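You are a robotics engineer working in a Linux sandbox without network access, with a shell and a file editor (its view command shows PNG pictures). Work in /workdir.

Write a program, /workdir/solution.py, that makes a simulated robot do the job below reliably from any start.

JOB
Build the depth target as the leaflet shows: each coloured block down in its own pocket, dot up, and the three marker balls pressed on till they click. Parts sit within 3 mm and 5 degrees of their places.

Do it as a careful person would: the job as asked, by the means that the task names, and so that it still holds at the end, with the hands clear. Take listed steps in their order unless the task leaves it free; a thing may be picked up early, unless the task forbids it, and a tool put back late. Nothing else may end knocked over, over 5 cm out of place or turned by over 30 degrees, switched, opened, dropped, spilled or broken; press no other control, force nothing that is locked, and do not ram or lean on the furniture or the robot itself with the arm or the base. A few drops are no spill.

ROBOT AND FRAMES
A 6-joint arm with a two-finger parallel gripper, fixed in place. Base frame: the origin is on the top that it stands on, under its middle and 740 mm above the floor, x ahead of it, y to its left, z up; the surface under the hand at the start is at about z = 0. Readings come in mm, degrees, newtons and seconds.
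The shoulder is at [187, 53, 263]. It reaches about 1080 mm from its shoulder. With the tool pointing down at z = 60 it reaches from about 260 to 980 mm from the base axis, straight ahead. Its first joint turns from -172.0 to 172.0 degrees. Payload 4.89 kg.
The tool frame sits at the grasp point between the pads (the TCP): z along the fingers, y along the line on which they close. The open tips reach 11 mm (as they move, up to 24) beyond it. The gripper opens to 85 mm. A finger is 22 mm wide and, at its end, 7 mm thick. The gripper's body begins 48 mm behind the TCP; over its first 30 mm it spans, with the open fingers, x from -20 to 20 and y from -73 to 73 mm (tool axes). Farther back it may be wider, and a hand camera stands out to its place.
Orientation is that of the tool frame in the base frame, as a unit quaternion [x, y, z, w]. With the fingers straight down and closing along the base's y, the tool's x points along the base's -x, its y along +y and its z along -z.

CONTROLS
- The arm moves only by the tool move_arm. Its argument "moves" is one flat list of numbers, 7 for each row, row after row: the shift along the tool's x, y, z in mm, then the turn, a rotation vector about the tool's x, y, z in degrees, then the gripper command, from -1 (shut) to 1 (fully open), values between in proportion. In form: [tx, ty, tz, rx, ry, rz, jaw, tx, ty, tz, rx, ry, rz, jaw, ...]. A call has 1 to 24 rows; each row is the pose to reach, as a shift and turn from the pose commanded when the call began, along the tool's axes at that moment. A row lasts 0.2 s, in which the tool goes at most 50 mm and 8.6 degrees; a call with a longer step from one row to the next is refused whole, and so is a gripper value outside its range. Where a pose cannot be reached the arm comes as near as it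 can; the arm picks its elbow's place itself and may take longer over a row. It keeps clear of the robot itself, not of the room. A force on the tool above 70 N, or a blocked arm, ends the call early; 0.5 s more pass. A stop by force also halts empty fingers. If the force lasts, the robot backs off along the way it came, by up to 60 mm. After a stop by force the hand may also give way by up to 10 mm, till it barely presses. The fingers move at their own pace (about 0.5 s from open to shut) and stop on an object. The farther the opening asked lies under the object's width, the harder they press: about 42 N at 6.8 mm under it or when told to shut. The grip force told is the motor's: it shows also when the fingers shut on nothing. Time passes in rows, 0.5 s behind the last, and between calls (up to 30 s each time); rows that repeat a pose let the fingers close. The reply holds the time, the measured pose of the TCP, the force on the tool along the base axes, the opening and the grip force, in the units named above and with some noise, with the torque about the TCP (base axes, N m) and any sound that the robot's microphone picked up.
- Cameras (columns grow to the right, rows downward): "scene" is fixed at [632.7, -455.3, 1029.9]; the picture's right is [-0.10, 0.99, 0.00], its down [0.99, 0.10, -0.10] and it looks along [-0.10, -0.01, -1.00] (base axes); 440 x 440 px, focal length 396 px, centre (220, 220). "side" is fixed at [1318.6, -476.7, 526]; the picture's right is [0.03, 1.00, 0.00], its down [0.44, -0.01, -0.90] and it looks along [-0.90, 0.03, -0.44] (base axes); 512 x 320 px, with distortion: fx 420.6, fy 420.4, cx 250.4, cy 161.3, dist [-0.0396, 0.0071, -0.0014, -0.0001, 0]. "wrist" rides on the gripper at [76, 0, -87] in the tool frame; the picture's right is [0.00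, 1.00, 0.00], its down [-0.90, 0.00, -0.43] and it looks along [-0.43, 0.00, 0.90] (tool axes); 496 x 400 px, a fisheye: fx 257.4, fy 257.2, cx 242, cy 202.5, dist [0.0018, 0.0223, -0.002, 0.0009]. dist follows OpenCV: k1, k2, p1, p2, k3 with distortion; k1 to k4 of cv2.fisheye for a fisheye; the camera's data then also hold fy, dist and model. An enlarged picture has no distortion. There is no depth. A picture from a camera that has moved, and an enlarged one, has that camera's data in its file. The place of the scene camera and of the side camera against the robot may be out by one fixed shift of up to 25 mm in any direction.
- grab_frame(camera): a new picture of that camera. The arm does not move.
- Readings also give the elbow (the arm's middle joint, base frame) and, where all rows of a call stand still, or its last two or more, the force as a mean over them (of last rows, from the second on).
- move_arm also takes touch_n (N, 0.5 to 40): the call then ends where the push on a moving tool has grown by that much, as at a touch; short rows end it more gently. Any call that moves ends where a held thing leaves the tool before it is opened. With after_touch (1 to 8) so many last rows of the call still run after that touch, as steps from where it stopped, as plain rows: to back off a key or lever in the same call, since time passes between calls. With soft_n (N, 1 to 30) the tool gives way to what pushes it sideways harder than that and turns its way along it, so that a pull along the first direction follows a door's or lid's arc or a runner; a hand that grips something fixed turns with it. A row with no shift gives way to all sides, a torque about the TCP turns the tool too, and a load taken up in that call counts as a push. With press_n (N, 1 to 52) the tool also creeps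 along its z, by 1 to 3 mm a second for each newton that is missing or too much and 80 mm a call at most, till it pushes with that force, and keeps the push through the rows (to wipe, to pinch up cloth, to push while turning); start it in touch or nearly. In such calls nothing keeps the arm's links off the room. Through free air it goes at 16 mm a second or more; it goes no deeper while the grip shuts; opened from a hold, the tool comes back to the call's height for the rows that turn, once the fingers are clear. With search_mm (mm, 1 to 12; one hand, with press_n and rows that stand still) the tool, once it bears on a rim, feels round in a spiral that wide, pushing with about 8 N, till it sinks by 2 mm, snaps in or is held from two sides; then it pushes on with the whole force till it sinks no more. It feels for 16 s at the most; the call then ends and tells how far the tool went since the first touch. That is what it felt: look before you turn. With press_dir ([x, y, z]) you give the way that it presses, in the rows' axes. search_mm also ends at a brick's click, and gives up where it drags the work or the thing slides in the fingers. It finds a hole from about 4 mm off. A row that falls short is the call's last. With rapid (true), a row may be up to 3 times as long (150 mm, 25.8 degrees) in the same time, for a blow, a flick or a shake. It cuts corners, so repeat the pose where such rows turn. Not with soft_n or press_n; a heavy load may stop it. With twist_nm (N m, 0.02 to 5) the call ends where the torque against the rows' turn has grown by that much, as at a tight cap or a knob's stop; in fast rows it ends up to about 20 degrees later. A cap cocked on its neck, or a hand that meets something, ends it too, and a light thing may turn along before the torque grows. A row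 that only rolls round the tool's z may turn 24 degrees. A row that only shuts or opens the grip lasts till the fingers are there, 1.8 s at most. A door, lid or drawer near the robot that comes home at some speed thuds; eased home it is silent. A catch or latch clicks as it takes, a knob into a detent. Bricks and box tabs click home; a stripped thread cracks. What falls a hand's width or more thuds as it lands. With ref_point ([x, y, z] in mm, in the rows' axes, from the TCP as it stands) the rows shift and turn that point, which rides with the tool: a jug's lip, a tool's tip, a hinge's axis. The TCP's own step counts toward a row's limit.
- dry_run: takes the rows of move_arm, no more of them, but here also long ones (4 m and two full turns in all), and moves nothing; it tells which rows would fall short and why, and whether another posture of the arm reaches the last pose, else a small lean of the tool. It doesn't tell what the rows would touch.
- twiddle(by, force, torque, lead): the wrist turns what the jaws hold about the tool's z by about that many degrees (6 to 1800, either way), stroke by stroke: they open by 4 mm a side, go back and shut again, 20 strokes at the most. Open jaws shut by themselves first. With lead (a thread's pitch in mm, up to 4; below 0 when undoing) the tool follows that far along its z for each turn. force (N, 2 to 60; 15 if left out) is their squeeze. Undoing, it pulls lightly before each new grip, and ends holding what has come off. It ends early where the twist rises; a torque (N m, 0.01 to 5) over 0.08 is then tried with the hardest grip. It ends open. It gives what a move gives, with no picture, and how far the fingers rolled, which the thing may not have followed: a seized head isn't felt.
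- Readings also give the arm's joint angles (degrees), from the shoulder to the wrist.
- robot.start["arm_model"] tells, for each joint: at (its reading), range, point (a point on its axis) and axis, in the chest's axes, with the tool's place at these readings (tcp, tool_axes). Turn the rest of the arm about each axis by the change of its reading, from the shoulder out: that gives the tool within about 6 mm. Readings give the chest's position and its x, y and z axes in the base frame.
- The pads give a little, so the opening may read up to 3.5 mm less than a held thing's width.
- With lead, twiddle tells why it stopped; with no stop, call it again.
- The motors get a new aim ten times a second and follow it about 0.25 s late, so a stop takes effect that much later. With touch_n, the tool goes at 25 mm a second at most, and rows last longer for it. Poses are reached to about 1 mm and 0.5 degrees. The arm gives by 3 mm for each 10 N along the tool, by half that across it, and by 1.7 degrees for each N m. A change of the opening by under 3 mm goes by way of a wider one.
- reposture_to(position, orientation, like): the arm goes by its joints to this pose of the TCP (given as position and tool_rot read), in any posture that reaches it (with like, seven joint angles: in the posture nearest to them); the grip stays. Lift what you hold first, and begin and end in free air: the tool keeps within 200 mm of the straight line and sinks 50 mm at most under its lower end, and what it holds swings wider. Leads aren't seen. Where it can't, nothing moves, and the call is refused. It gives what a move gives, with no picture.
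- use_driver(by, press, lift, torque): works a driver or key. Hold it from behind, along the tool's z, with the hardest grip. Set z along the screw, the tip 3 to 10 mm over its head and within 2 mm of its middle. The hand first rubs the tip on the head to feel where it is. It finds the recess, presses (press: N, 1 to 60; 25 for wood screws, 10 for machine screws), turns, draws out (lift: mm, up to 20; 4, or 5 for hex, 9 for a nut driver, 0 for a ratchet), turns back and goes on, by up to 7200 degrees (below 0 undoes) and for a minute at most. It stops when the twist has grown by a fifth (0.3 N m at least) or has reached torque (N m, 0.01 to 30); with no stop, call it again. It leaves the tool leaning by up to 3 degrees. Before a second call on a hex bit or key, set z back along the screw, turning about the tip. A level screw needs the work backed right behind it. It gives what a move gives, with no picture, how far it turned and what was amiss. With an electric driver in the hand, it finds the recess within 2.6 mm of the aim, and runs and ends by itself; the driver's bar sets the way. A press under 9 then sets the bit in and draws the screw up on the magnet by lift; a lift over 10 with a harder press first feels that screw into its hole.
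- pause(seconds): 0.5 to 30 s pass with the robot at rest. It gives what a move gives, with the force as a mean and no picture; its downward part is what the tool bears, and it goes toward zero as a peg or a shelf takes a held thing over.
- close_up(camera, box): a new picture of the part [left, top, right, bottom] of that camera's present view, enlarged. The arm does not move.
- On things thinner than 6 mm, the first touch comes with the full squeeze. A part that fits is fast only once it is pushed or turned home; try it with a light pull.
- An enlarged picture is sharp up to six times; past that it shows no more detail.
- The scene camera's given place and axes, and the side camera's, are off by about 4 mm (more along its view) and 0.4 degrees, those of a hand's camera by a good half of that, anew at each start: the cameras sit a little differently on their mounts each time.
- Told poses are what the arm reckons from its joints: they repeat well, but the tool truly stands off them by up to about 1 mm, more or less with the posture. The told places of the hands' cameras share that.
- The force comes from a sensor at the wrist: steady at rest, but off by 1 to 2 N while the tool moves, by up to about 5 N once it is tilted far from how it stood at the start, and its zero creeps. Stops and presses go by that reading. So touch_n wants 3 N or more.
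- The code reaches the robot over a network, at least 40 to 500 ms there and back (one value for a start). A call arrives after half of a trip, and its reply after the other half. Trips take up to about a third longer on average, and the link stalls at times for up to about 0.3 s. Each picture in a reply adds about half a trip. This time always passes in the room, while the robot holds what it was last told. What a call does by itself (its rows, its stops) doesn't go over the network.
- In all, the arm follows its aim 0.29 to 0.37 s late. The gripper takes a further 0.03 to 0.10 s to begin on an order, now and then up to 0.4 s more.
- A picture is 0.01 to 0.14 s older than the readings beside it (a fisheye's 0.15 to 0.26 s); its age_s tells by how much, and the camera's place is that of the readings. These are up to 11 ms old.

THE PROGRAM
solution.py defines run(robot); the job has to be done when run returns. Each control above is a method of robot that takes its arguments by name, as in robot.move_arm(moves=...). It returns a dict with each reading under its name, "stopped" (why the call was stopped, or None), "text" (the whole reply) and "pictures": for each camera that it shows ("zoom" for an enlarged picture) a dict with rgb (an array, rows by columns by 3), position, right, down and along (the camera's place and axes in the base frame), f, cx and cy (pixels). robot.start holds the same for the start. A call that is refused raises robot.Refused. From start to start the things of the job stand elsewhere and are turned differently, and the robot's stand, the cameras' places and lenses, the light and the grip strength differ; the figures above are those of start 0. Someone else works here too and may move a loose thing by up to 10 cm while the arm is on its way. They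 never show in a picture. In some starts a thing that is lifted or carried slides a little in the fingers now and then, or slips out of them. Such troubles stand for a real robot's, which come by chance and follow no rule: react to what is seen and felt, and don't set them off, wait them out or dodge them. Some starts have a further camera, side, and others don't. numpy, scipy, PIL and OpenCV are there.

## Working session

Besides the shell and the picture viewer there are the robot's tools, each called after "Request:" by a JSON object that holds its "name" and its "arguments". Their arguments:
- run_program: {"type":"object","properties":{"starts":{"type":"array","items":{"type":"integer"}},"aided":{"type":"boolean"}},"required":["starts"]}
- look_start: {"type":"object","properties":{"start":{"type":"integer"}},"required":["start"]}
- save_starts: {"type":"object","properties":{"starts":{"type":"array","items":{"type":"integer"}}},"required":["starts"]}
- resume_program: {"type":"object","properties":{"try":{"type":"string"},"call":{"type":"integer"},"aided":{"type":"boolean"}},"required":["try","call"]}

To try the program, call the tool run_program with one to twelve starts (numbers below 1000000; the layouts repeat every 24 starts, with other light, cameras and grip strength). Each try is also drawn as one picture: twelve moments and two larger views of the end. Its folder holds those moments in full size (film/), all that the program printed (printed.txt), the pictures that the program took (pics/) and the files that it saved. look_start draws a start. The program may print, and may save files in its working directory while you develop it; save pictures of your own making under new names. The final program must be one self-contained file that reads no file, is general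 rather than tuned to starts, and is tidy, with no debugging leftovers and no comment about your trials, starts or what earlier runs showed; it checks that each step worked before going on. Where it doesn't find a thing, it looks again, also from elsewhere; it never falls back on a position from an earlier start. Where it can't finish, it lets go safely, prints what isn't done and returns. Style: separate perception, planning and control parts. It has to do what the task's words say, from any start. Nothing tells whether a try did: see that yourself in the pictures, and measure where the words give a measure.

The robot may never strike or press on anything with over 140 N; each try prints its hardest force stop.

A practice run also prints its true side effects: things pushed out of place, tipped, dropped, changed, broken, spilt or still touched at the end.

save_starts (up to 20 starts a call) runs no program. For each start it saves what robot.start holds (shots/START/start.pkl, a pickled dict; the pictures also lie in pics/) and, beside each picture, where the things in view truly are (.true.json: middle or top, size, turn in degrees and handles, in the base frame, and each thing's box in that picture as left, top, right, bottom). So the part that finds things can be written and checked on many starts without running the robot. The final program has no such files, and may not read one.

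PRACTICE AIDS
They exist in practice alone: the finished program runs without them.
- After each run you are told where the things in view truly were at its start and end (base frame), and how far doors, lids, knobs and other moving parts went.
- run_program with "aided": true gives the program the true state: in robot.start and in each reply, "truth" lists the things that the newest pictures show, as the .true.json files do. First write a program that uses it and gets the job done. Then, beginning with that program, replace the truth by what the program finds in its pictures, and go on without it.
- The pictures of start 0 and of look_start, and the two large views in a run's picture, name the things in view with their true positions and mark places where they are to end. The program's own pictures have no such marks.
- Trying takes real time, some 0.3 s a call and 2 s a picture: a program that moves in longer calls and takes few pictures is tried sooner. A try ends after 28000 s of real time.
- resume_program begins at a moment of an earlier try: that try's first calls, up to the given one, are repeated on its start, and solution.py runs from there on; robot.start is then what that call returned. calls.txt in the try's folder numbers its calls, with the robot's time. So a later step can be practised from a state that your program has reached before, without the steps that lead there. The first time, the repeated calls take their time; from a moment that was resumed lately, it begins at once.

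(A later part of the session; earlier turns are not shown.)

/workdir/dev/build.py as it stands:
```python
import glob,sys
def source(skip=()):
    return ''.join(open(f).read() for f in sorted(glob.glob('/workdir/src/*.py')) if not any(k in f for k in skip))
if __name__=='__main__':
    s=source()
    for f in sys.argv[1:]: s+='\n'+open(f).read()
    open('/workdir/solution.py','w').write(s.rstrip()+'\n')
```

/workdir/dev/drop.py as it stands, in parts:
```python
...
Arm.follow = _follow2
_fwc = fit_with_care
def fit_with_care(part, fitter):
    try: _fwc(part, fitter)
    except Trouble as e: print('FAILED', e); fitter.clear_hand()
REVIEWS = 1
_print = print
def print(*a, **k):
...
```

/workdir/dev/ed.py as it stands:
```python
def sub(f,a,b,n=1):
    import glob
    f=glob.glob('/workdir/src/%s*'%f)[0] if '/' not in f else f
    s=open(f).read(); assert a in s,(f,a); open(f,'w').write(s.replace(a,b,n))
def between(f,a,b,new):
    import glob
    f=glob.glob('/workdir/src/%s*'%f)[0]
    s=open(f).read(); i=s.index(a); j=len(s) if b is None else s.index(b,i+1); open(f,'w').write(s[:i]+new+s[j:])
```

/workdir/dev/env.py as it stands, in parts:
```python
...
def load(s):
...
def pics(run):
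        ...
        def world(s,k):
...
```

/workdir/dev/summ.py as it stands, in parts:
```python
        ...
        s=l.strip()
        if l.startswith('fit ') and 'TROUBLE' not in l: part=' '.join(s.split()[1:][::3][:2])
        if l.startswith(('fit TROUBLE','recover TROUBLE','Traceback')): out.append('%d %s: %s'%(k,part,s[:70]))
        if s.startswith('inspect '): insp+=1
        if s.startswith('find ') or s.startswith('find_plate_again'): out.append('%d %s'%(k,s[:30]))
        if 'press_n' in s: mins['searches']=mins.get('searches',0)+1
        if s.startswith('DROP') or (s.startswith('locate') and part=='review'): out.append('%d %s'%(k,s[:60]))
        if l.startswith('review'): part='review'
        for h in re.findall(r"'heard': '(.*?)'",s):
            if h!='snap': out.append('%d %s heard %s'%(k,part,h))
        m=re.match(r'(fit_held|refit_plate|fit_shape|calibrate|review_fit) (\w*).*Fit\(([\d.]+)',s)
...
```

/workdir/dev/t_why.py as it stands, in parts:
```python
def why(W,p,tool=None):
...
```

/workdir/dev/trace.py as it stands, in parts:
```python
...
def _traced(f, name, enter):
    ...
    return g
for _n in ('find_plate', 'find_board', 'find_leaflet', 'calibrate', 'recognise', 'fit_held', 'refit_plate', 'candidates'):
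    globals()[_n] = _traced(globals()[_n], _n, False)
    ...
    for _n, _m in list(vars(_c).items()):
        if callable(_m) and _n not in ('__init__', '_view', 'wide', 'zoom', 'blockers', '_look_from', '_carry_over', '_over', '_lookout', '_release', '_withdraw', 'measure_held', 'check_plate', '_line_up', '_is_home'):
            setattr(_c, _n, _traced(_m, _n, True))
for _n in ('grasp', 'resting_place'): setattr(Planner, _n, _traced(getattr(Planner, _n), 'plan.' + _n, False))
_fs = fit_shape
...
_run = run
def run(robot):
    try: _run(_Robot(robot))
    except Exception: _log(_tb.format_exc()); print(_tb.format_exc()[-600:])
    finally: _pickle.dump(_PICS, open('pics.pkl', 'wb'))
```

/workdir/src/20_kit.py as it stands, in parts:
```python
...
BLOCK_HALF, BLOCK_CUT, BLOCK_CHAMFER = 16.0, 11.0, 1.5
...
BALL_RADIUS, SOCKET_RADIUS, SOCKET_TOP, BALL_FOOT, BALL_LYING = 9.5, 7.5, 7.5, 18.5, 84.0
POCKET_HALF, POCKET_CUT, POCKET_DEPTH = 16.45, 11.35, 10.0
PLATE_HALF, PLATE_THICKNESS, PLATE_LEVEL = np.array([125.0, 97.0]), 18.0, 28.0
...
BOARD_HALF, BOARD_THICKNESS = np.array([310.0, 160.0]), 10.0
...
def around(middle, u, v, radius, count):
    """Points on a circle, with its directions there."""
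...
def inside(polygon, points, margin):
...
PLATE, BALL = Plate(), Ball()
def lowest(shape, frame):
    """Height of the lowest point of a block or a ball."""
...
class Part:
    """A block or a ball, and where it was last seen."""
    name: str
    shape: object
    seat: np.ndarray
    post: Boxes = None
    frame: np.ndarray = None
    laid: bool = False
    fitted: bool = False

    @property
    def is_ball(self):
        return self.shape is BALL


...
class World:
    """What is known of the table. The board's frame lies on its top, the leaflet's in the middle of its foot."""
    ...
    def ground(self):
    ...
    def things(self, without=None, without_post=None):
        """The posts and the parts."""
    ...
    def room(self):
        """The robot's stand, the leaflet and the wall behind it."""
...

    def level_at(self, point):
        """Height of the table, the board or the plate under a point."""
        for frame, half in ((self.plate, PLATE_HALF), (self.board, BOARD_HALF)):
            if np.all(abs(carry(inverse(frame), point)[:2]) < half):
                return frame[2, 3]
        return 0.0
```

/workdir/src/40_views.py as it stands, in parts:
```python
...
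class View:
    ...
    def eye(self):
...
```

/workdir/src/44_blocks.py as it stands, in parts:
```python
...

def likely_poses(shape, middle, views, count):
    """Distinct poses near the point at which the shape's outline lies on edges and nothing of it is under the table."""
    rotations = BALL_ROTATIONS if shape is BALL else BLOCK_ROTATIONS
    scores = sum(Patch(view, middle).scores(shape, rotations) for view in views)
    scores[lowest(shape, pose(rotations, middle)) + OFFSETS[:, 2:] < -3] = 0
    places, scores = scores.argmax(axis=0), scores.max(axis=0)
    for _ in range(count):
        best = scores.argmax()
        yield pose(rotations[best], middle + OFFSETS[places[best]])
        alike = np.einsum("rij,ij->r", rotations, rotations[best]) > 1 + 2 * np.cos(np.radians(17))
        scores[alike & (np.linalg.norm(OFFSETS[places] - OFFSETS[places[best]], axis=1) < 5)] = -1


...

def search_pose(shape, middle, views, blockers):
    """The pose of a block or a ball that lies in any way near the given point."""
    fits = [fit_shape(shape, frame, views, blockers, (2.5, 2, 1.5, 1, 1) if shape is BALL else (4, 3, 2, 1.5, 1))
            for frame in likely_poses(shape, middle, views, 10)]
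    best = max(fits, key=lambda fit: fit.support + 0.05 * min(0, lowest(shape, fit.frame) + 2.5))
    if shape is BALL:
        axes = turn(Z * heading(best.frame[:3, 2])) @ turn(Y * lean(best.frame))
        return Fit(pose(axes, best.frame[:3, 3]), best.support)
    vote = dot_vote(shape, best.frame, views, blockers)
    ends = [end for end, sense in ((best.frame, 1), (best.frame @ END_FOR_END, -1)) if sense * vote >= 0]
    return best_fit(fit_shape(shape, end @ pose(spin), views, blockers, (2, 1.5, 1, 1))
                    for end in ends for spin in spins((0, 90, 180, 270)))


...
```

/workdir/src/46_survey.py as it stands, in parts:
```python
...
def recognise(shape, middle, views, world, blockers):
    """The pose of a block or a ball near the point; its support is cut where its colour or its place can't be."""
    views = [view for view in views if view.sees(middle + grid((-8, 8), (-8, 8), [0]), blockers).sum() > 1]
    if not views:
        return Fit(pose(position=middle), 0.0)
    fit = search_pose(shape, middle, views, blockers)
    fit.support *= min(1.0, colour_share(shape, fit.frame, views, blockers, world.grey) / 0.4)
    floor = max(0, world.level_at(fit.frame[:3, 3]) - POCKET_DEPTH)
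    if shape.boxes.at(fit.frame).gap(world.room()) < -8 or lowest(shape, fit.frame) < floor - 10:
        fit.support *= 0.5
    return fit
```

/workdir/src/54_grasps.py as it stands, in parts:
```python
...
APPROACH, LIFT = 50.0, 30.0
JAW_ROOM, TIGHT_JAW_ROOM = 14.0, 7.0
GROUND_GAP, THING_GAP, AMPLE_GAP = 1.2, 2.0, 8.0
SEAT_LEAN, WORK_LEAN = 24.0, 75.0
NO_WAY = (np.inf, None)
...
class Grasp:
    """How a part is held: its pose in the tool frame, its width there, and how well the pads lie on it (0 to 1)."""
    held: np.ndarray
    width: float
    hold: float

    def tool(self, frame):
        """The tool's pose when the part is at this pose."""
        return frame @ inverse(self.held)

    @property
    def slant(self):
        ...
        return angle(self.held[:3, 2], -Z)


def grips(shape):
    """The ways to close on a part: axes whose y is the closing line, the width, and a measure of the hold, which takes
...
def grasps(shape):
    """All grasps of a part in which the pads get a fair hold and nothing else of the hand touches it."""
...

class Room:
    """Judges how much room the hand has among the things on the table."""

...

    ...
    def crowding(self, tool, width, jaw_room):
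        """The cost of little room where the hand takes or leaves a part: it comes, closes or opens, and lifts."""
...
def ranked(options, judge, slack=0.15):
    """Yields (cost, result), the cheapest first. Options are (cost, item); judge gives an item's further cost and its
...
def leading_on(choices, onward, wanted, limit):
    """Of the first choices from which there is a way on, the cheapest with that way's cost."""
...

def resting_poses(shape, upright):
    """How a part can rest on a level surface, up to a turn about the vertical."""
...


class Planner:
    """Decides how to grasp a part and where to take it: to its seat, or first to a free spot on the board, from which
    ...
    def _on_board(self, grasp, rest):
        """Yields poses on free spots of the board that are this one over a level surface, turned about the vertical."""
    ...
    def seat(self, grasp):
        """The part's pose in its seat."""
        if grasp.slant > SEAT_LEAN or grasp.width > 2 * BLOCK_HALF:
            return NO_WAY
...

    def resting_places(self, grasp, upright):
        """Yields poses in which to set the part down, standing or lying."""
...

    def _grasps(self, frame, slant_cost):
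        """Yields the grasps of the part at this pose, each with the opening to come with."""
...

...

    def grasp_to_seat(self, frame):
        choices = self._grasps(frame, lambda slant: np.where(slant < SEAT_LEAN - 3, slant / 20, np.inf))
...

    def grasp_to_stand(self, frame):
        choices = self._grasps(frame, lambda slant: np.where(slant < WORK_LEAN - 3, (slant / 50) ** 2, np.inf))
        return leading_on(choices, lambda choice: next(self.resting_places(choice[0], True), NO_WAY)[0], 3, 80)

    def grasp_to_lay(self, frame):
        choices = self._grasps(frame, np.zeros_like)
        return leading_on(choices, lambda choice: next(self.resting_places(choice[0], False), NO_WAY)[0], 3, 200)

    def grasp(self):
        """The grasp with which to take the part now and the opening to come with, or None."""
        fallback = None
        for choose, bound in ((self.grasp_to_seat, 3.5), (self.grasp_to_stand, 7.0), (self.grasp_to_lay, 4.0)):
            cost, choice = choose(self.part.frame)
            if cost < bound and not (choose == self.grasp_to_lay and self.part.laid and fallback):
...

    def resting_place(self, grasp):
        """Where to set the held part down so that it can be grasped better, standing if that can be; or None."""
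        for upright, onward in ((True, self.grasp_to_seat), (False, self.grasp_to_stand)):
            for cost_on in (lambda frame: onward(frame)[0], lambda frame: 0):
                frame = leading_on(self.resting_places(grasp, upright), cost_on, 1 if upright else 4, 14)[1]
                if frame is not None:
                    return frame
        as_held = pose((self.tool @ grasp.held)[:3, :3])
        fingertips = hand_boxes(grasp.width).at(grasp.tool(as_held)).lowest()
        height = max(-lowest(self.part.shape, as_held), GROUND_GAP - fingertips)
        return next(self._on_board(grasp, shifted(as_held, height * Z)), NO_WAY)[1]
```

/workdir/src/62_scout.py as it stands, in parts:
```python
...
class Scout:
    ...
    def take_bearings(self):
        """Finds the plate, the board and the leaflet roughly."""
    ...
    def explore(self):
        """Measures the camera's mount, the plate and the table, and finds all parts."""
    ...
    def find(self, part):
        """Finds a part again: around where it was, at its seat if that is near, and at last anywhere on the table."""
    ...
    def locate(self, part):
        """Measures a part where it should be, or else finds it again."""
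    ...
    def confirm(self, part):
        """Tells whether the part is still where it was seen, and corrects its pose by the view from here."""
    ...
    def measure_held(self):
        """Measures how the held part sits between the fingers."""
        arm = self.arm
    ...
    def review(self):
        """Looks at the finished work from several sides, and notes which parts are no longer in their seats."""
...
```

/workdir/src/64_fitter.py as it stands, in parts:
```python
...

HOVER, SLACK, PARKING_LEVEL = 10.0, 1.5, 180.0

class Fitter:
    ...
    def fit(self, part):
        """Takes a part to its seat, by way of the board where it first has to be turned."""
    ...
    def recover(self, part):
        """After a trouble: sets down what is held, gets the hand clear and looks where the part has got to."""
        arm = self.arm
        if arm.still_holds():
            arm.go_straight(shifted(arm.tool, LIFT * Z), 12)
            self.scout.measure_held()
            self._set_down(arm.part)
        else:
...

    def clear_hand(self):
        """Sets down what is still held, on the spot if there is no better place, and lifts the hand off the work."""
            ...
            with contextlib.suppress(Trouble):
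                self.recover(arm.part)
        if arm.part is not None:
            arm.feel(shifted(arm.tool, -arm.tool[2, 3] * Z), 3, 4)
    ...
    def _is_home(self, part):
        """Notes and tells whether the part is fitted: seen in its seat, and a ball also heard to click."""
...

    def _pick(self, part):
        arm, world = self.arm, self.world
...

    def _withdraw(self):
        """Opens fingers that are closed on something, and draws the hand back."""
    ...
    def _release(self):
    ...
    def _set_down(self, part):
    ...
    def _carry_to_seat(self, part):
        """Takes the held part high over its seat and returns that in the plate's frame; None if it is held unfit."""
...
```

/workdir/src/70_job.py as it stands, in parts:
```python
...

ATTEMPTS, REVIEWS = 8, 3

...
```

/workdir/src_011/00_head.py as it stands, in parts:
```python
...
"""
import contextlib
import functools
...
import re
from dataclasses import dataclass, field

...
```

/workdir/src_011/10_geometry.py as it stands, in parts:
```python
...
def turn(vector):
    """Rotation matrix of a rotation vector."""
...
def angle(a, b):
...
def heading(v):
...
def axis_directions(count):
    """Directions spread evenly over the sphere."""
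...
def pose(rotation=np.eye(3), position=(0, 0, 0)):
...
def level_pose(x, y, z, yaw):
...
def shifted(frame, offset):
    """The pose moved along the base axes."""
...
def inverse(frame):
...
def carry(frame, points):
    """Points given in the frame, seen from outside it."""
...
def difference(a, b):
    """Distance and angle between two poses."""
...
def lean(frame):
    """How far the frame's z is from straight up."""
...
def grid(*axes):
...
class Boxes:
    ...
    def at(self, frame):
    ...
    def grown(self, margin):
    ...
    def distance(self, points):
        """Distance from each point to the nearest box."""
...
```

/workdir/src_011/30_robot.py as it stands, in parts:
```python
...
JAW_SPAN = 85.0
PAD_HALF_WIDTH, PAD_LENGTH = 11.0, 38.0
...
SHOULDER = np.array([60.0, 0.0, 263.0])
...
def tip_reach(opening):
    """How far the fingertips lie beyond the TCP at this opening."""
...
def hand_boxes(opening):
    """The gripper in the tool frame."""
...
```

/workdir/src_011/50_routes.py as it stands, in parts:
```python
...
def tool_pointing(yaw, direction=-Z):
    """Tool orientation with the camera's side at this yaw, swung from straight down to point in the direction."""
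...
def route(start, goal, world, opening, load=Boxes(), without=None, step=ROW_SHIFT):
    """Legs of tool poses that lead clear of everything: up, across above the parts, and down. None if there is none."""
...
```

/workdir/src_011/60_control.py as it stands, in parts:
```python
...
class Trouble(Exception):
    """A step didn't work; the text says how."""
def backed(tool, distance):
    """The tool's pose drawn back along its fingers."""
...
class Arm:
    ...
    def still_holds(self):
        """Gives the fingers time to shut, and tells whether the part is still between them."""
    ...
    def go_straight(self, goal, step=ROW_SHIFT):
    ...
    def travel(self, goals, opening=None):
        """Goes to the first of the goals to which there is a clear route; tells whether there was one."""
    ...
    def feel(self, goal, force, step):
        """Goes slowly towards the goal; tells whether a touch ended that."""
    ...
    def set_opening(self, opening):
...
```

View /workdir/m.png

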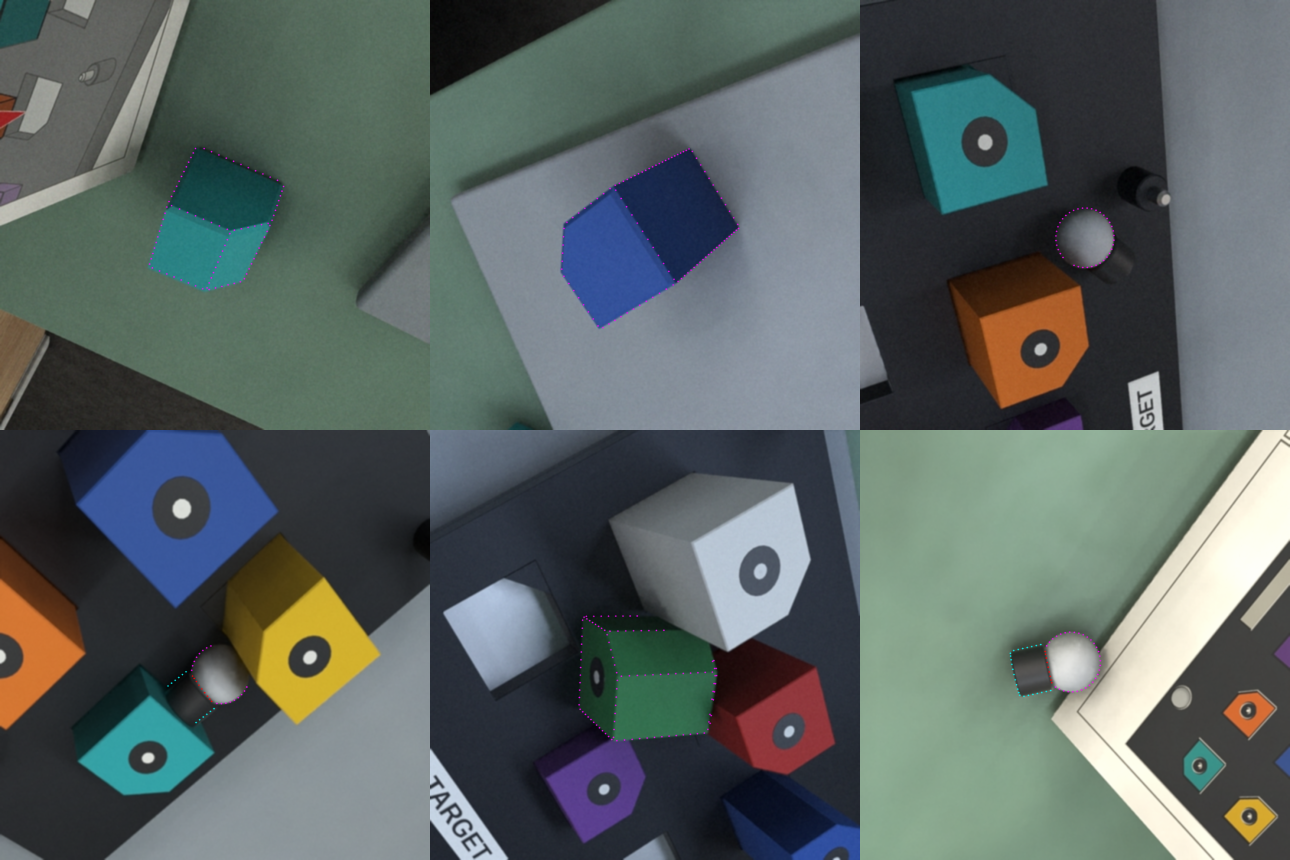

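```bash
cd /workdir && cat > /tmp/e4.py <<'EOF'
exec(open('dev/ed.py').read())
# kit
sub('20_','''    """A block or a ball, and where it was last seen."""''','''    """A block or a ball, where it was last seen, and the tool poses at which grasping it there has failed."""''')
sub('20_','''    fitted: bool = False
''','''    fitted: bool = False
    missed: list = field(default_factory=list)
''')
between('20_','    def level_at(',None,'''    def level_at(self, point):
        """Height of the table, the board or the plate under a point."""
        for frame, half in ((self.plate, PLATE_HALF), (self.board, BOARD_HALF)):
            if np.all(abs(carry(inverse(frame), point)[:2]) < half):
                return frame[2, 3]
        return 0.0

    def floor_near(self, point, radius):
        """The lowest level within the radius of a point; an empty pocket's floor counts."""
        pockets = [(self.plate @ part.seat)[:2, 3] for part in self.parts if not (part.fitted or part.is_ball)]
        near_pocket = any(np.all(np.linalg.norm(pocket - point[:2]) < radius + POCKET_HALF) for pocket in pockets)
        levels = [self.level_at(spot) for spot in around(point, X, Y, radius, 8)[0]]
        return min(levels + [self.plate[2, 3] - near_pocket * POCKET_DEPTH])

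'''.replace('np.all(np.linalg.norm(pocket - point[:2]) < radius + POCKET_HALF)','np.linalg.norm(pocket - point[:2]) < radius + POCKET_HALF'))
# blocks
sub('44_','''def likely_poses(shape, middle, views, count):
    """Distinct poses near the point at which the shape's outline lies on edges and nothing of it is under the table."""''','''def likely_poses(shape, middle, floor, views, count):
    """Distinct poses near the point at which the shape's outline lies on edges and nothing of it is under the floor."""''')
sub('44_','OFFSETS[:, 2:] < -3] = 0','OFFSETS[:, 2:] < floor - 3] = 0')
sub('44_','''def search_pose(shape, middle, views, blockers):
    """The pose of a block or a ball that lies in any way near the given point."""''','''def search_pose(shape, middle, floor, views, blockers):
    """The pose of a block or a ball that lies in any way near the given point, on or above the floor."""''')
sub('44_','likely_poses(shape, middle, views, 10)]','likely_poses(shape, middle, floor, views, 10)]')
sub('44_','min(0, lowest(shape, fit.frame) + 2.5))','min(0, lowest(shape, fit.frame) - floor + 2.5))')
sub('46_','search_pose(shape, middle, views, blockers)','search_pose(shape, middle, world.floor_near(middle, shape.foot + 5), views, blockers)')
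sub('46_','''    floor = max(0, world.level_at(fit.frame[:3, 3]) - POCKET_DEPTH)
''','''    floor = world.floor_near(fit.frame[:3, 3], shape.foot)
''')
# grasps
sub('54_','''class Room:
''','''def rough_grasps(shape, frame):
    """Pinches of the part at this pose from all sides above it, each with its cost. The part turns as they shut."""
    corners, found = shape.corners @ frame[:3, :3].T, []
    square = np.array([frame[:3, :3] @ axes[:, 1] * side for axes, _, _ in grips(shape) for side in (1, -1)])
    directions = [-Z] + [direction for direction in axis_directions(300) if direction[2] < -0.5]
    for direction, yaw in itertools.product(directions, range(0, 360, 15)):
        rotation = tool_pointing(yaw, direction)
        _, across, along = (corners @ rotation).T
        width, askew = np.ceil(np.ptp(across)), angle(square, rotation[:, 1]).min()
        cost = min(askew / 25, 2) ** 2 + (angle(direction, -Z) / 50) ** 2
        for aside, depth in grid((-7, 0, 7), (4, 7) if shape is BALL else (-6, 2, 10)):
            if width < JAW_SPAN - TIGHT_JAW_ROOM and depth - along.min() < PAD_LENGTH:
                place = (aside, -across.min() - np.ptp(across) / 2, tip_reach(width) - depth)
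                grasp = Grasp(pose(rotation.T @ frame[:3, :3], place), width, 0.0)
                found.append((cost + (abs(aside) - depth) / 15, grasp))
    return found


class Room:
''')
between('54_','    def _grasps(self','    def grasp_to_seat','''    def _with_room(self, frame, options):
        """Of (cost, grasp) options, yields those that the hand has room for, each with the opening to come with."""
        def judge(grasp):
            tool = grasp.tool(frame)
            if any(max(difference(tool, missed)) < 18 for missed in self.part.missed):
                return NO_WAY
            cost = self.room.crowding(tool, grasp.width, JAW_ROOM)
            tight = self.room.crowding(tool, grasp.width, TIGHT_JAW_ROOM) + 0.5 if cost > 0.5 else np.inf
            opening = grasp.width + (JAW_ROOM if cost < tight else TIGHT_JAW_ROOM)
            return min(cost, tight), (grasp, min(opening, JAW_SPAN))

        return ranked(options, judge)

    def _grasps(self, frame, slant_cost):
        """Yields the grasps of the part at this pose, each with the opening to come with."""
        everything = grasps(self.part.shape)
        helds = np.array([grasp.held for grasp in everything])
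        tools = frame @ inverse(helds)
        leans, turns = angle(tools[:, :3, 2], -Z), angle(tools[:, :3, 0], self.tool[:3, 0])
        costs = 2 * (1 - np.array([grasp.hold for grasp in everything])) + (leans / 50) ** 2 + turns / 1500
        costs += slant_cost(angle(helds[:, :3, 2], -Z))
        return self._with_room(frame, zip(np.where(leans < WORK_LEAN, costs, np.inf), everything))

''')
between('54_','    def grasp_to_stand','    def grasp(self)','''    def grasp_to_stand(self, frame):
        choices = self._grasps(frame, lean_cost)
        return leading_on(choices, lambda choice: next(self.resting_places(choice[0], True), NO_WAY)[0], 3, 80)

    def grasp_to_lay(self, frame):
        choices = self._grasps(frame, lambda slant: lean_cost(abs(slant - 90)))
        return leading_on(choices, lambda choice: next(self.resting_places(choice[0], False), NO_WAY)[0], 3, 200)

    def rough_grasp(self):
        """A pinch with which to get the part out of a tight place and the opening to come with, or None."""
        return next(self._with_room(self.part.frame, rough_grasps(self.part.shape, self.part.frame)), NO_WAY)[1]

''')
sub('54_','''def resting_poses(''','''def lean_cost(degrees):
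    return np.where(degrees < WORK_LEAN - 3, (degrees / 50) ** 2, np.inf)


def resting_poses(''')
between('54_','    def resting_place(self',None,'''    def resting_place(self, grasp):
        """Where to set the held part down so that it can be grasped better, standing if that can be; or None."""
        for upright, onward in ((True, self.grasp_to_seat), (False, self.grasp_to_stand)) if grasp.hold else ():
            for cost_on in (lambda frame: onward(frame)[0], lambda frame: 0):
                frame = leading_on(self.resting_places(grasp, upright), cost_on, 1 if upright else 4, 14)[1]
                if frame is not None:
                    return frame
        as_held = pose((self.tool @ grasp.held)[:3, :3])
        fingertips = hand_boxes(grasp.width).at(grasp.tool(as_held)).lowest()
        height = max(-lowest(self.part.shape, as_held), GROUND_GAP - fingertips)
        return next(self._on_board(grasp, shifted(as_held, height * Z)), NO_WAY)[1]


def choose_grasp(world, part, tool):
    """A grasp and its opening: with full margins, else with slack, else a rough one; None where the hand needs room."""
    choice = Planner(world, part, tool).grasp()
    if choice is None and len(part.missed) < 3:
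        planner = Planner(world, part, tool, SLACK)
        choice = planner.grasp() or planner.rough_grasp()
    return choice


def in_the_way(world, part, tool):
    """The neighbour to take away so that the part can be grasped: one that frees it, else the nearest; or None."""
    def gap(other):
        return other.shape.boxes.at(other.frame).gap(part.shape.boxes.at(part.frame))

    def frees(other):
        rest = replace(world, parts=[each for each in world.parts if each is not other])
        return Planner(rest, replace(part, missed=[]), tool).grasp() is not None

    others = [other for other in world.parts
              if other is not part and other.frame is not None and not (other.is_ball and other.fitted)]
    near = [other for other in sorted(others, key=gap) if gap(other) < 35 and Planner(world, other, tool).grasp()]
    return next(itertools.chain(filter(frees, near), near), None)

'''.replace('''Planner(rest, replace(part, missed=[]), tool).grasp() is not None''','''Planner(rest, part, tool).grasp() is not None'''))
sub('00_','import dataclass, field','import dataclass, field, replace')
sub('54_','GROUND_GAP, THING_GAP, AMPLE_GAP = 1.2, 2.0, 8.0','GROUND_GAP, THING_GAP, AMPLE_GAP, SLACK = 1.2, 2.0, 8.0, 1.5')
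sub('54_','''    """How a part is held: its pose in the tool frame, its width there, and how well the pads lie on it (0 to 1)."""''','''    """How a part is held: its pose in the tool frame, its width there, and how well the pads lie on it: up to 1,
    and 0 for a rough pinch in which that pose is only a guess."""''')
sub('54_','if grasp.slant > SEAT_LEAN or grasp.width > 2 * BLOCK_HALF:','if grasp.slant > SEAT_LEAN or grasp.width > 2 * BLOCK_HALF or not grasp.hold:')
# fitter
between('64_','HOVER, SLACK','    def clear_hand','''HOVER, PARKING_LEVEL = 10.0, 180.0


class Fitter:
    """Picks parts up and takes them to their seats."""

    def __init__(self, arm, scout, world):
        self.arm, self.scout, self.world = arm, scout, world
        self.handled = None

    def advance(self, part):
        """One handling that brings the part on: into its seat, or onto the board in a better pose, or into the open."""
        self.handled = part
        if part.frame is None:
            self.scout.find(part)
        elif self._pick(part):
            self._put(part)
        elif neighbour := in_the_way(self.world, part, self.arm.tool):
            self._clear_away(neighbour)
            part.missed.clear()
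            self._clear_away(part)
        else:
            part.missed.clear()
            raise Trouble("the hand has no room to grasp it")

    def recover(self):
        """After a trouble: sets down what is held, gets the hand clear and looks where the part has got to."""
        arm, part = self.arm, self.handled
        if arm.still_holds():
            arm.go_straight(shifted(arm.tool, LIFT * Z), 12)
            self.scout.measure_held()
            self._set_down(part)
        else:
            self._withdraw()
            self.scout.find(part)
            self._is_home(part)

''')
sub('64_','''                self.recover(arm.part)
''','''                self.recover()
''')
between('64_','    def _pick(self','    def _withdraw','''    def _clear_away(self, part):
        """Moves a part to a free spot, if the hand has room to grasp it."""
        self.handled = part
        if self._pick(part):
            self._set_down(part)

    def _put(self, part):
        """Puts the held part into its seat, or on the board if it is held unfit for that."""
        seat = self._carry_to_seat(part)
        if seat is None:
            self._set_down(part)
            return
        (self._press_ball if part.is_ball else self._insert_block)(seat)
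        self._release()
        part.frame = self.world.plate @ seat
        if not self.scout.confirm(part):
            self.scout.locate(part)
        if not self._is_home(part):
            raise Trouble("it isn't seen in its seat")

    def _pick(self, part):
        """Goes to the part, makes sure that it is still there, and lifts it; tells whether there was room for that."""
        arm = self.arm
        choice = choose_grasp(self.world, part, arm.tool)
        if choice is None:
            return False
        grasp, arm.opening = choice
        part.missed.append(grasp.tool(part.frame))
        if not arm.travel([backed(grasp.tool(part.frame), APPROACH)], arm.opening):
            raise Trouble("there is no clear way to it")
        if not self.scout.confirm(part):
            raise Trouble("it is no longer where it was")
        self._close_on(grasp.tool(part.frame))
        if not (grasp.width - 5 if grasp.hold else BALL_RADIUS) < arm.width < grasp.width + 2:
            raise Trouble(f"the fingers closed to {arm.width} mm instead of {grasp.width:.0f}")
        arm.part, arm.clicked = part, False
        arm.grasp = Grasp(inverse(arm.tool) @ part.frame, grasp.width if grasp.hold else arm.width, grasp.hold)
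        part.fitted, part.missed = False, []
        arm.go_straight(shifted(arm.tool, LIFT * Z), 12)
        self.scout.measure_held()
        return True

    def _close_on(self, tool):
        """Feels its way to the tool's pose and shuts the fingers there."""
        arm = self.arm
        arm.go_straight(backed(tool, APPROACH - 10))
        if arm.feel(backed(tool, 8), 5, 5) or arm.feel(tool, 4, 2):
            if difference(arm.tool, tool)[0] > 2.5:
                raise Trouble("the hand met something on its way down")
            arm.go_straight(shifted(arm.tool, 1.0 * Z))
        arm.set_opening(0)

''')
sub('62_','''        arm = self.arm
        frame = arm.tool @ arm.grasp.held
''','''        arm = self.arm
        if not arm.grasp.hold:
            return
        frame = arm.tool @ arm.grasp.held
''')
sub('62_','''        """Measures how the held part sits between the fingers."""''','''        """Measures how the held part sits between the fingers, unless it is only roughly pinched."""''')
between('70_','ATTEMPTS, REVIEWS','def run(','''TRIES, REVIEWS = 24, 3


def fit_all(world, fitter):
    """Fits the parts in the leaflet's order, sorting out each trouble before going on."""
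    tries, upset = collections.Counter(), False
    while part := next((part for part in world.parts if not part.fitted), None):
        tries[part] += 1
        if tries[part] > TRIES:
            raise Trouble(f"the {part.name} could not be fitted")
        try:
            fitter.recover() if upset else fitter.advance(part)
            upset = False
        except Trouble as trouble:
            print(f"The {fitter.handled.name}: {trouble}.")
            upset = True


def build_target(world, scout, fitter):
    scout.take_bearings()
    scout.explore()
    for _ in range(REVIEWS):
        fit_all(world, fitter)
        with contextlib.suppress(Trouble):
            scout.review()
        if all(part.fitted for part in world.parts):
            return


'''.replace('''            fitter.recover() if upset else fitter.advance(part)
''','''            if upset:
                fitter.recover()
            else:
                fitter.advance(part)
'''))
sub('00_','import contextlib','import collections\nimport contextlib')
EOF
python /tmp/e4.py && awk 'length>120{print FILENAME": "FNR}' src/*.py; cat > dev/t_cases.py <<'EOF'
exec(open('dev/env.py').read())
def chain(W,p,verbose=True):
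    tool=pose(tool_pointing(180),(500,-200,300)); o=''
    for k in range(7):
        t0=time.time(); q=p; c=choose_grasp(W,p,tool)
        if c is None:
            q=in_the_way(W,p,tool)
            if q is None: return False,o+' STUCK %.0fs'%(time.time()-t0)
            c=choose_grasp(W,q,tool); o+=' {%s}'%q.name[:6]; q.fitted=False
        g,op=c; tool=shifted(g.tool(q.frame),LIFT*Z); P=Planner(W,q,tool,SLACK); dest=P.seat(g)[1] if q is p else None; seat=dest is not None
        if not seat: dest=P.resting_place(g)
        if dest is None: return False,o+' NOPLACE'
        r=route(tool,shifted(g.tool(dest),LIFT*Z),W,g.width,q.shape.boxes.at(g.held),q)
        r0=route(pose(tool_pointing(180),(500,-200,300)),backed(g.tool(q.frame),APPROACH),W,op)
        o+=' [w%.0f sl%.0f ln%.0f h%.1f>%s %.0fs%s]'%(g.width,g.slant,angle(tool[:3,2],-Z),g.hold,'seat' if seat else '%.0f'%lean(dest),time.time()-t0,('' if r else ' NOROUTE')+('' if r0 else ' NOWAYIN'))
        if not g.hold: dest=pose(dest[:3,:3] if 0 else np.eye(3),dest[:3,3]*(1,1,0)+10*Z)@max(resting_poses(q.shape,False)+resting_poses(q.shape,True),key=lambda r:r[2,:3]@dest[2,:3])
        q.frame=dest; tool=g.tool(dest); q.laid=lean(dest)>45
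        if seat: return 'NO' not in o,o
    return False,o+' LOOP'
if __name__=='__main__':
  for pl,bo,le,ta,parts,i in pickle.load(open('dev/cases013.pkl','rb')):
    W=World(pl,bo,le,ta)
    for p,(f,ft) in zip(W.parts,parts): p.frame,p.fitted=f,ft
    print(W.parts[i].name,*chain(W,W.parts[i]),flush=True)
EOF
python dev/t_cases.py; nproc
```

```text
teal block True  [w38 sl101 ln25 h0.0>87 2s] [w32 sl50 ln40 h0.7>0 1s] [w32 sl0 ln0 h0.7>seat 0s]
blue block True  [w32 sl130 ln50 h1.0>90 1s] [w32 sl20 ln70 h0.9>seat 0s]
ball for the short post True  [w19 sl0 ln11 h0.5>seat 6s]
ball for the tall post True  [w20 sl94 ln0 h0.0>94 6s] [w19 sl50 ln34 h0.2>0 1s] [w19 sl0 ln0 h1.0>seat 0s]
green block True  [w48 sl63 ln28 h0.0>90 4s] [w32 sl60 ln30 h0.7>0 0s] [w32 sl0 ln0 h0.9>seat 0s]
ball for the middle post True  [w25 sl73 ln10 h0.0>82 7s] [w19 sl50 ln34 h0.2>0 1s] [w19 sl0 ln0 h1.0>seat 0s]
2
```

```bash
cd /workdir && cat > dev/t_mc.py <<'EOF'
import sys; seed=int(sys.argv[1]); N=int(sys.argv[2]); __name__='x'
exec(open('dev/t_cases.py').read())
rng=np.random.default_rng(seed); Ws=[]
for d in sorted(glob.glob('runs/01[12]_start*')):
    P=pics(d[5:]); Ws.append((d[14:],P.raw(min(45,len(P)-1)))); Ws[-1][1].pop('pic')
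bad=0; n=0; T=[]; kinds=collections.Counter(); keep=[]
while n<N:
    s,e=Ws[rng.integers(len(Ws))]; W=World(e['plate'],e['board'],e['leaflet'],e['table']); i=rng.integers(11)
    for k,(p,(f,ft)) in enumerate(zip(W.parts,e['parts'])):
        p.frame,p.fitted=(W.plate@p.seat,True) if k<i else (None if ft else f,False)
    p=W.parts[i]; u=rng.random()
    rest=resting_poses(p.shape,True)[0] if u<0.2 else pose(turn(X*180),p.shape.foot*Z) if u<0.35 and not p.is_ball else (r:=resting_poses(p.shape,False))[rng.integers(len(r))]
    onplate=rng.random()<0.45
    for _ in range(300):
        xy=carry(W.plate,(*rng.uniform(-1,1,2)*(PLATE_HALF-8),0)) if onplate else carry(W.board,(*rng.uniform(-1,1,2)*(BOARD_HALF+(110,110)),0))
        f=level_pose(*xy[:2],W.level_at(xy),rng.uniform(0,360))@rest; pts=carry(f,p.shape.corners)
        if inside(W.table,xy[None],15)[0] and (W.things(p)+W.room()+W.ground().grown(-0.5)).grown(0.1).distance(np.vstack([pts,(pts+np.roll(pts,1,0))/2,(pts+np.roll(pts,5,0))/2,f[:3,3]])).min()>0 and (p.is_ball or p.shape.boxes.at(f).gap(W.things(p)+W.room())>-1): break
    else: continue
    p.frame=f; n+=1; t0=time.time(); state=(W.plate,W.board,W.leaflet,W.table,[(q.frame,q.fitted) for q in W.parts],i)
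    ok,o=chain(W,p); T.append(time.time()-t0); kinds['removal' if '{' in o else 'rough' if 'h0.0' in o else 'plain',ok]+=1
    if not ok: keep.append(state); print(s,p.name[:14],'plate' if onplate else 'table','lean %.0f'%lean(f),'r %.0f'%np.linalg.norm((f[:3,3]-SHOULDER)[:2]),'leaf',carry(inverse(W.leaflet),f[:3,3])[:2].round(),o[-100:],flush=True)
print(dict(kinds),'max %.0fs'%max(T)); pickle.dump(keep,open('dev/bad%d.pkl'%seed,'wb'))
EOF
(OMP_NUM_THREADS=1 timeout 560 python dev/t_mc.py 1 110 > /tmp/mc1.txt 2>&1 &) ; OMP_NUM_THREADS=1 timeout 560 python dev/t_mc.py 2 110 > /tmp/mc2.txt 2>&1; sleep 10; cat /tmp/mc1.txt /tmp/mc2.txt | cut -c1-200
```

```text
0 red block table lean 180 r 948 leaf [-312. -411.]  [w52 sl172 ln8 h0.0>180 2s NOROUTE] [w32 sl50 ln40 h0.7>0 0s] [w32 sl0 ln0 h1.0>seat 0s]
16 teal block table lean 90 r 551 leaf [ 144. -248.] 0 ln0 h1.0>90 2s] [w30 sl90 ln0 h1.0>90 2s] [w30 sl90 ln0 h1.0>90 2s] [w30 sl90 ln0 h1.0>90 2s] LOOP
5 ball for the s table lean 0 r 1069 leaf [-333. -310.]  STUCK 4s
{('plain', True): 101, ('rough', True): 4, ('rough', False): 1, ('removal', True): 2, ('plain', False): 2} max 25s
{('plain', True): 103, ('rough', True): 4, ('removal', True): 3} max 52s
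```

```bash
cd /workdir && cat > /tmp/v.py <<'EOF'
__name__='x'
exec(open('dev/t_cases.py').read()); exec(open('dev/t_why.py').read())
B=pickle.load(open('dev/bad1.pkl','rb'))
def mk(c):
    pl,bo,le,ta,parts,i=c; W=World(pl,bo,le,ta)
    for p,(f,ft) in zip(W.parts,parts): p.frame,p.fitted=f,ft
    return W,W.parts[i]
W,p=mk(B[1]); print(p.frame.round(2)); tool=pose(tool_pointing(180),(500,-200,300))
P=Planner(W,p,tool)
for n,(c,(g,op)) in enumerate(itertools.islice(P._grasps(p.frame,lean_cost),200)):
    r=next(P.resting_places(g,True),NO_WAY)[0]
    if n%25==0 or r<np.inf: print(n,'%.2f'%c,g.width,'slant %.0f lean %.0f hold %.2f'%(g.slant,angle(g.tool(p.frame)[:3,2],-Z),g.hold),r)
    if r<np.inf: break
# every resting face of every block on a free spot
for q in W.parts[:8]:
    o=[]
    for k,rest in enumerate(resting_poses(q.shape,False)+[pose(turn(X*180),q.shape.foot*Z)]):
        W2,_=mk(B[1]); p2=W2.parts[W.parts.index(q)]
        for z in W2.parts[W.parts.index(q):]: z.frame=None; z.fitted=False
        p2.frame=level_pose(*p.frame[:2,3],10,40)@rest; ok,t=chain(W2,p2); o.append(t.count('[') if ok else 'X')
    print(q.name,o,flush=True)
EOF
python /tmp/v.py
```

```text
[[  -0.54    0.     -0.84  409.75]
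 [  -0.84   -0.      0.54 -425.91]
 [   0.      1.      0.     44.13]
 [   0.      0.      0.      1.  ]]
red block [2, 3, 2, 3, 3, 3]
white block [2, 3, 2, 3, 3, 2]
yellow block [2, 3, 2, 3, 3, 3]
blue block [2, 3, 3, 3, 3, 2]
purple block [3, 3, 3, 3, 3, 3]
green block [2, 3, 3, 3, 3, 3]
teal block [3, 3, 3, 3, 3, 3]
orange block [3, 3, 3, 3, 3, 3]
```

```bash
cd /workdir && cat > /tmp/v.py <<'EOF'
__name__='x'
exec(open('dev/t_cases.py').read()); exec(open('dev/t_why.py').read())
B=pickle.load(open('dev/bad1.pkl','rb'))
def mk(c):
    pl,bo,le,ta,parts,i=c; W=World(pl,bo,le,ta)
    for p,(f,ft) in zip(W.parts,parts): p.frame,p.fitted=f,ft
    return W,W.parts[i]
W,p=mk(B[1]); print(chain(W,p)); print(p.frame.round(2)); tool=pose(tool_pointing(180),(500,-200,300))
P=Planner(W,p,tool); print([(round(c,2),s.round()) for c,s in P.spots][:4])
for n,(c,(g,op)) in enumerate(itertools.islice(P._grasps(p.frame,lean_cost),200)):
    r=next(P.resting_places(g,True),NO_WAY)[0]
    if n%25==0 or r<np.inf: print(n,'%.2f'%c,g.width,'slant %.0f lean %.0f hold %.2f'%(g.slant,angle(g.tool(p.frame)[:3,2],-Z),g.hold),r)
    if r<np.inf: break
why(W,p)
EOF
python /tmp/v.py
```

```text
(False, ' [w30 sl90 ln0 h1.0>90 2s] [w30 sl90 ln0 h1.0>90 2s] [w30 sl90 ln0 h1.0>90 2s] [w30 sl90 ln0 h1.0>90 2s] [w30 sl90 ln0 h1.0>90 2s] [w30 sl90 ln0 h1.0>90 2s] [w30 sl90 ln0 h1.0>90 2s] LOOP')
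[[  -0.5     0.     -0.87  450.86]
 [  -0.87   -0.      0.5  -254.24]
 [   0.      1.      0.     26.  ]
 [   0.      0.      0.      1.  ]]
[(np.float64(0.02), array([ 451., -254.,   10.])), (np.float64(0.4), array([ 257., -399.,   10.])), (np.float64(0.42), array([ 420., -222.,   10.])), (np.float64(0.46), array([ 290., -368.,   10.]))]
0 2.54 32.0 slant 70 lean 20 hold 0.82 inf
25 3.53 32.0 slant 70 lean 20 hold 0.31 inf
{'ik': (125, 'lean 60-70'), 'bulk': (83, 'lean 40-60'), 'reserve': (189, 'lean 40-70'), 'ground': (864, 'lean 10-70'), 'approach': (30, 'lean 30-30'), 'ok': (788, 'lean 0-70'), 'things': (13, 'lean 70-70')}
```

```bash
cd /workdir && cat > /tmp/e5.py <<'EOF'
exec(open('dev/ed.py').read())
sub('54_','''                frame = leading_on(self.resting_places(grasp, upright), cost_on, 1 if upright else 4, 14)[1]
''','''                frame = leading_on(self.resting_places(grasp, upright), cost_on, 1 if upright else 4, 48)[1]
''')
EOF
python /tmp/e5.py; python /tmp/v.py | head -1; cat > /tmp/v2.py <<'EOF'
import re
exec(open('dev/env.py').read())
L=open('runs/013_start2/log.txt').read().split('\n'); P=pics('013_start2'); W=P.world(len(P)-1); p=W.parts[10]; p.frame=None
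bl=W.things(p).grown(2)+W.room()+PLATE.slab.grown(-1).at(W.plate)
k0=max(k for k,l in enumerate(L) if 'DROP' in l); n=0
for l in L[k0:]:
    m=re.search(r'recognise grey \[(.*?)\] \((v\d+ v\d+.*?)\) -> (Fit\(.*?\))',l)
    if m and float(m[3][4:8])>0.6:
        t0=time.time(); f=recognise(BALL,np.array(m[1].split(),float),[P[int(x)] for x in re.findall(r'v(\d+)',m[2])],W,bl); n+=1
        print(m[3],'->','%.2f'%f.support,f.frame[:3,3].round(1),'az %.0f lean %.0f'%(heading(f.frame[:3,2]),lean(f.frame)))
        if n>9: break
EOF
python /tmp/v2.py
```

```text
(False, ' [w30 sl90 ln0 h1.0>90 2s] [w30 sl90 ln0 h1.0>90 2s] [w30 sl90 ln0 h1.0>90 2s] [w30 sl90 ln0 h1.0>90 2s] [w30 sl90 ln0 h1.0>90 2s] [w30 sl90 ln0 h1.0>90 2s] [w30 sl90 ln0 h1.0>90 2s] LOOP')
Fit(0.82 [526.0 -350.2 38.2 yaw0.0 lean6.6]) -> 0.69 [ 526.1 -350.2   38.2] az 176 lean 89
Fit(0.84 [525.7 -350.6 37.2 yaw152.7 lean30.7]) -> 0.79 [ 525.6 -350.5   37.2] az 175 lean 82
Fit(0.94 [526.1 -350.5 35.8 yaw-170.0 lean19.9]) -> 0.77 [ 526.1 -350.6   35.7] az 176 lean 86
Fit(0.87 [525.9 -350.5 37.0 yaw-156.8 lean17.6]) -> 0.81 [ 525.9 -350.5   37. ] az 175 lean 81
Fit(0.80 [525.3 -349.1 37.5 yaw-5.3 lean0.0]) -> 0.67 [ 525.3 -349.1   37.4] az 175 lean 88
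Fit(0.85 [525.3 -349.2 37.4 yaw175.6 lean80.8]) -> 0.84 [ 525.3 -349.2   37.4] az 176 lean 81
Fit(0.94 [525.6 -349.3 37.1 yaw-170.0 lean19.9]) -> 0.76 [ 525.6 -349.3   37. ] az 176 lean 84
Fit(0.88 [525.4 -349.1 37.2 yaw175.6 lean80.7]) -> 0.87 [ 525.4 -349.1   37.2] az 176 lean 81
Fit(0.80 [525.1 -349.1 37.1 yaw56.0 lean0.0]) -> 0.71 [ 525.1 -349.1   36.8] az 173 lean 89
Fit(0.80 [525.2 -349.5 37.4 yaw175.1 lean80.9]) -> 0.79 [ 525.2 -349.5   37.4] az 175 lean 81
```

```bash
cd /workdir && cat >> /tmp/v.py <<'EOF'
for yaw in range(0,360,60):
    f=pose(turn(Z*yaw)@p.frame[:3,:3],p.frame[:3,3]); l=[g for c,(g,op) in P._grasps(f,lean_cost)]
    print(yaw,P.grasp_to_stand(f)[0],collections.Counter((g.width.__round__(),round(g.slant)) for g in l))
print(collections.Counter((round(g.width),round(g.slant),round(angle(g.tool(p.frame)[:3,2],-Z))) for g in grasps(p.shape) if 35<g.slant<65 and angle(g.tool(p.frame)[:3,2],-Z)<60))
for g in grasps(p.shape):
    if abs(g.slant-50)<1 and angle(g.tool(p.frame)[:3,2],-Z)<45: print(g.held[:3,3].round(),'%.2f lying %.1f standing %.1f'%(g.hold,hand_boxes(46).at(g.tool(p.frame)).lowest()-10,hand_boxes(32).at(g.tool(resting_poses(p.shape,True)[0])).lowest()),end=' | ')
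EOF
python /tmp/v.py | tail -8 | cut -c1-900
```

```text
0 inf Counter({(32, 70): 30})
60 3.4170400267758523 Counter({(32, 60): 30, (32, 70): 30, (32, 50): 28, (32, 40): 15, (32, 30): 6})
120 2.708308565213075 Counter({(32, 70): 30, (32, 60): 27, (32, 40): 15, (32, 50): 14})
180 3.371938900148426 Counter({(32, 60): 30, (32, 70): 30, (32, 50): 28, (32, 30): 16, (32, 40): 15, (32, 20): 2})
240 3.3719389001484243 Counter({(32, 40): 30, (32, 60): 30, (32, 70): 30, (32, 50): 28, (32, 20): 19, (32, 30): 16})
300 3.39448946346214 Counter({(32, 40): 30, (32, 60): 30, (32, 70): 30, (32, 50): 28, (32, 30): 16})
Counter({(32, 40, 50): 46, (45, 50, 57): 44, (45, 60, 52): 44, (32, 50, 40): 42, (32, 60, 30): 42})
[-4.  0. 10.] 0.71 lying 2.1 standing -5.5 | [ 4. -0. 10.] 0.71 lying 2.1 standing -5.5 | [-4.  0. 12.] 0.64 lying 3.6 standing -4.2 | [ 4. -0. 12.] 0.64 lying 3.6 standing -4.2 | [-4.  0. 14.] 0.56 lying 5.2 standing -2.9 | [ 4. -0. 14.] 0.56 lying 5.2 standing -2.9 | [-4.  0. 16.] 0.48 lying 6.7 standing -1.6 | [ 4. -0. 16.] 0.48 lying 6.7 standing -1.6 | [-4.  0. 18.] 0.39 lying 8.2 standing -0.3 | [ 4. -0. 18.] 0.39 lying 8.2 standing -0.3 | [-4.  0. 20.] 0.26 lying 9.8 standing 0.9 | [ 4. -0. 20.] 0.26 lying 9.8 standing 0.9 | [ 0.  0. 10.] 0.98 lying -0.5 standing -2.4 | [ 0.  0. 10.] 0.98 lying -0.5 standing -2.4 | [ 0.  0. 12.] 0.95 lying 1.1 standing -1.1 | [ 0.  0. 12.] 0.95 lying 1.1 standing -1.1 | [ 0.  0. 14.] 0.84 lying 2.6 standing 0.1 | [ 0.  0. 14.] 0.84 lying 2.6 standing 0.1 | [ 0.  0. 16.] 0.75 lying 4.1 standing 1.4 | [ 0.  0. 16.] 0.75 lying 4.1 standing 1.4 | [ 0.
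```

```bash
cd /workdir && cat > /tmp/e5.py <<'EOF'
exec(open('dev/ed.py').read())
between('54_','    def resting_place(self','def choose_grasp','''    def resting_place(self, grasp):
        """Where to set the held part down so that it can be grasped better: standing, lying, or just as it is held."""
        later = Planner(self.world, self.part, self.tool)
        for upright, onward in ((True, later.grasp_to_seat), (False, later.grasp_to_stand)) if grasp.hold else ():
            for cost_on in (lambda frame: onward(frame)[0], lambda frame: 0):
                frame = leading_on(self.resting_places(grasp, upright), cost_on, 1 if upright else 4, 24)[1]
                if frame is not None:
                    return frame
        as_held = pose((self.tool @ grasp.held)[:3, :3])
        fingertips = hand_boxes(grasp.width).at(grasp.tool(as_held)).lowest()
        height = max(-lowest(self.part.shape, as_held), GROUND_GAP - fingertips)
        return next(self._on_board(grasp, shifted(as_held, height * Z)), NO_WAY)[1]


''')
sub('dev/drop.py','''_fwc = fit_with_care
def fit_with_care(part, fitter):
    try: _fwc(part, fitter)
    except Trouble as e: print('FAILED', e); fitter.clear_hand()
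REVIEWS = 1
''','')
sub('dev/trace.py',"for _n in ('grasp', 'resting_place'): setattr(Planner, _n, _traced(getattr(Planner, _n), 'plan.' + _n, False))","for _n in ('rough_grasp', 'resting_place'): setattr(Planner, _n, _traced(getattr(Planner, _n), 'plan.' + _n, False))")
sub('dev/trace.py',"'refit_plate', 'candidates'):","'refit_plate', 'candidates', 'choose_grasp', 'in_the_way'):")
sub('dev/trace.py',"'_is_home'","'_is_home', '_close_on', '_put'")
sub('dev/summ.py',"l.startswith('fit ')","l.startswith('advance ')")
sub('dev/summ.py',"('fit TROUBLE',","('advance TROUBLE',")
sub('dev/summ.py',"out.append('%d %s: %s'%(k,part,s[:70]))","out.append('%d %s: %s'%(k,part,s.replace('advance TROUBLE ','')[:50]))")
sub('dev/summ.py',"if s.startswith('find ') or s.startswith('find_plate_again'): out.append('%d %s'%(k,s[:30]))","if s.startswith(('find_plate_again','plan.rough','in_the_way')) or (s.startswith('survey') and k>60): out.append('%d %s'%(k,s[:14]))")
sub('dev/summ.py',"if h!='snap'","if h not in ('snap','thud')")
sub('dev/summ.py',"if s.startswith('DROP') or (","if (")
sub('dev/summ.py',"if l.startswith(('advance TROUBLE',","if 'slipped' in s and l.startswith('adv'): mins['slips']=mins.get('slips',0)+1\n        elif l.startswith(('advance TROUBLE',")
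EOF
python /tmp/e5.py; python /tmp/v.py | head -1;  python dev/build.py dev/trace.py dev/drop.py; (OMP_NUM_THREADS=1 timeout 560 python dev/t_mc.py 3 130 > /tmp/mc1.txt 2>&1 &) ; OMP_NUM_THREADS=1 timeout 560 python dev/t_mc.py 4 130 > /tmp/mc2.txt 2>&1; sleep 10; cat /tmp/mc1.txt /tmp/mc2.txt | cut -c1-200
```

```text
(True, ' [w30 sl90 ln0 h1.0>90 3s] [w32 sl60 ln30 h0.6>0 1s] [w32 sl0 ln0 h0.7>seat 0s]')
20 white block table lean 90 r 1085 leaf [-282.  -87.]  STUCK 2s
17 purple block table lean 90 r 1036 leaf [-384.  -24.]  STUCK 3s
5 ball for the t table lean 84 r 1074 leaf [-318.  -79.]  STUCK 3s
17 blue block table lean 90 r 1032 leaf [-380.  -20.]  STUCK 3s
{('rough', True): 13, ('plain', True): 112, ('removal', True): 3, ('plain', False): 2} max 32s
```

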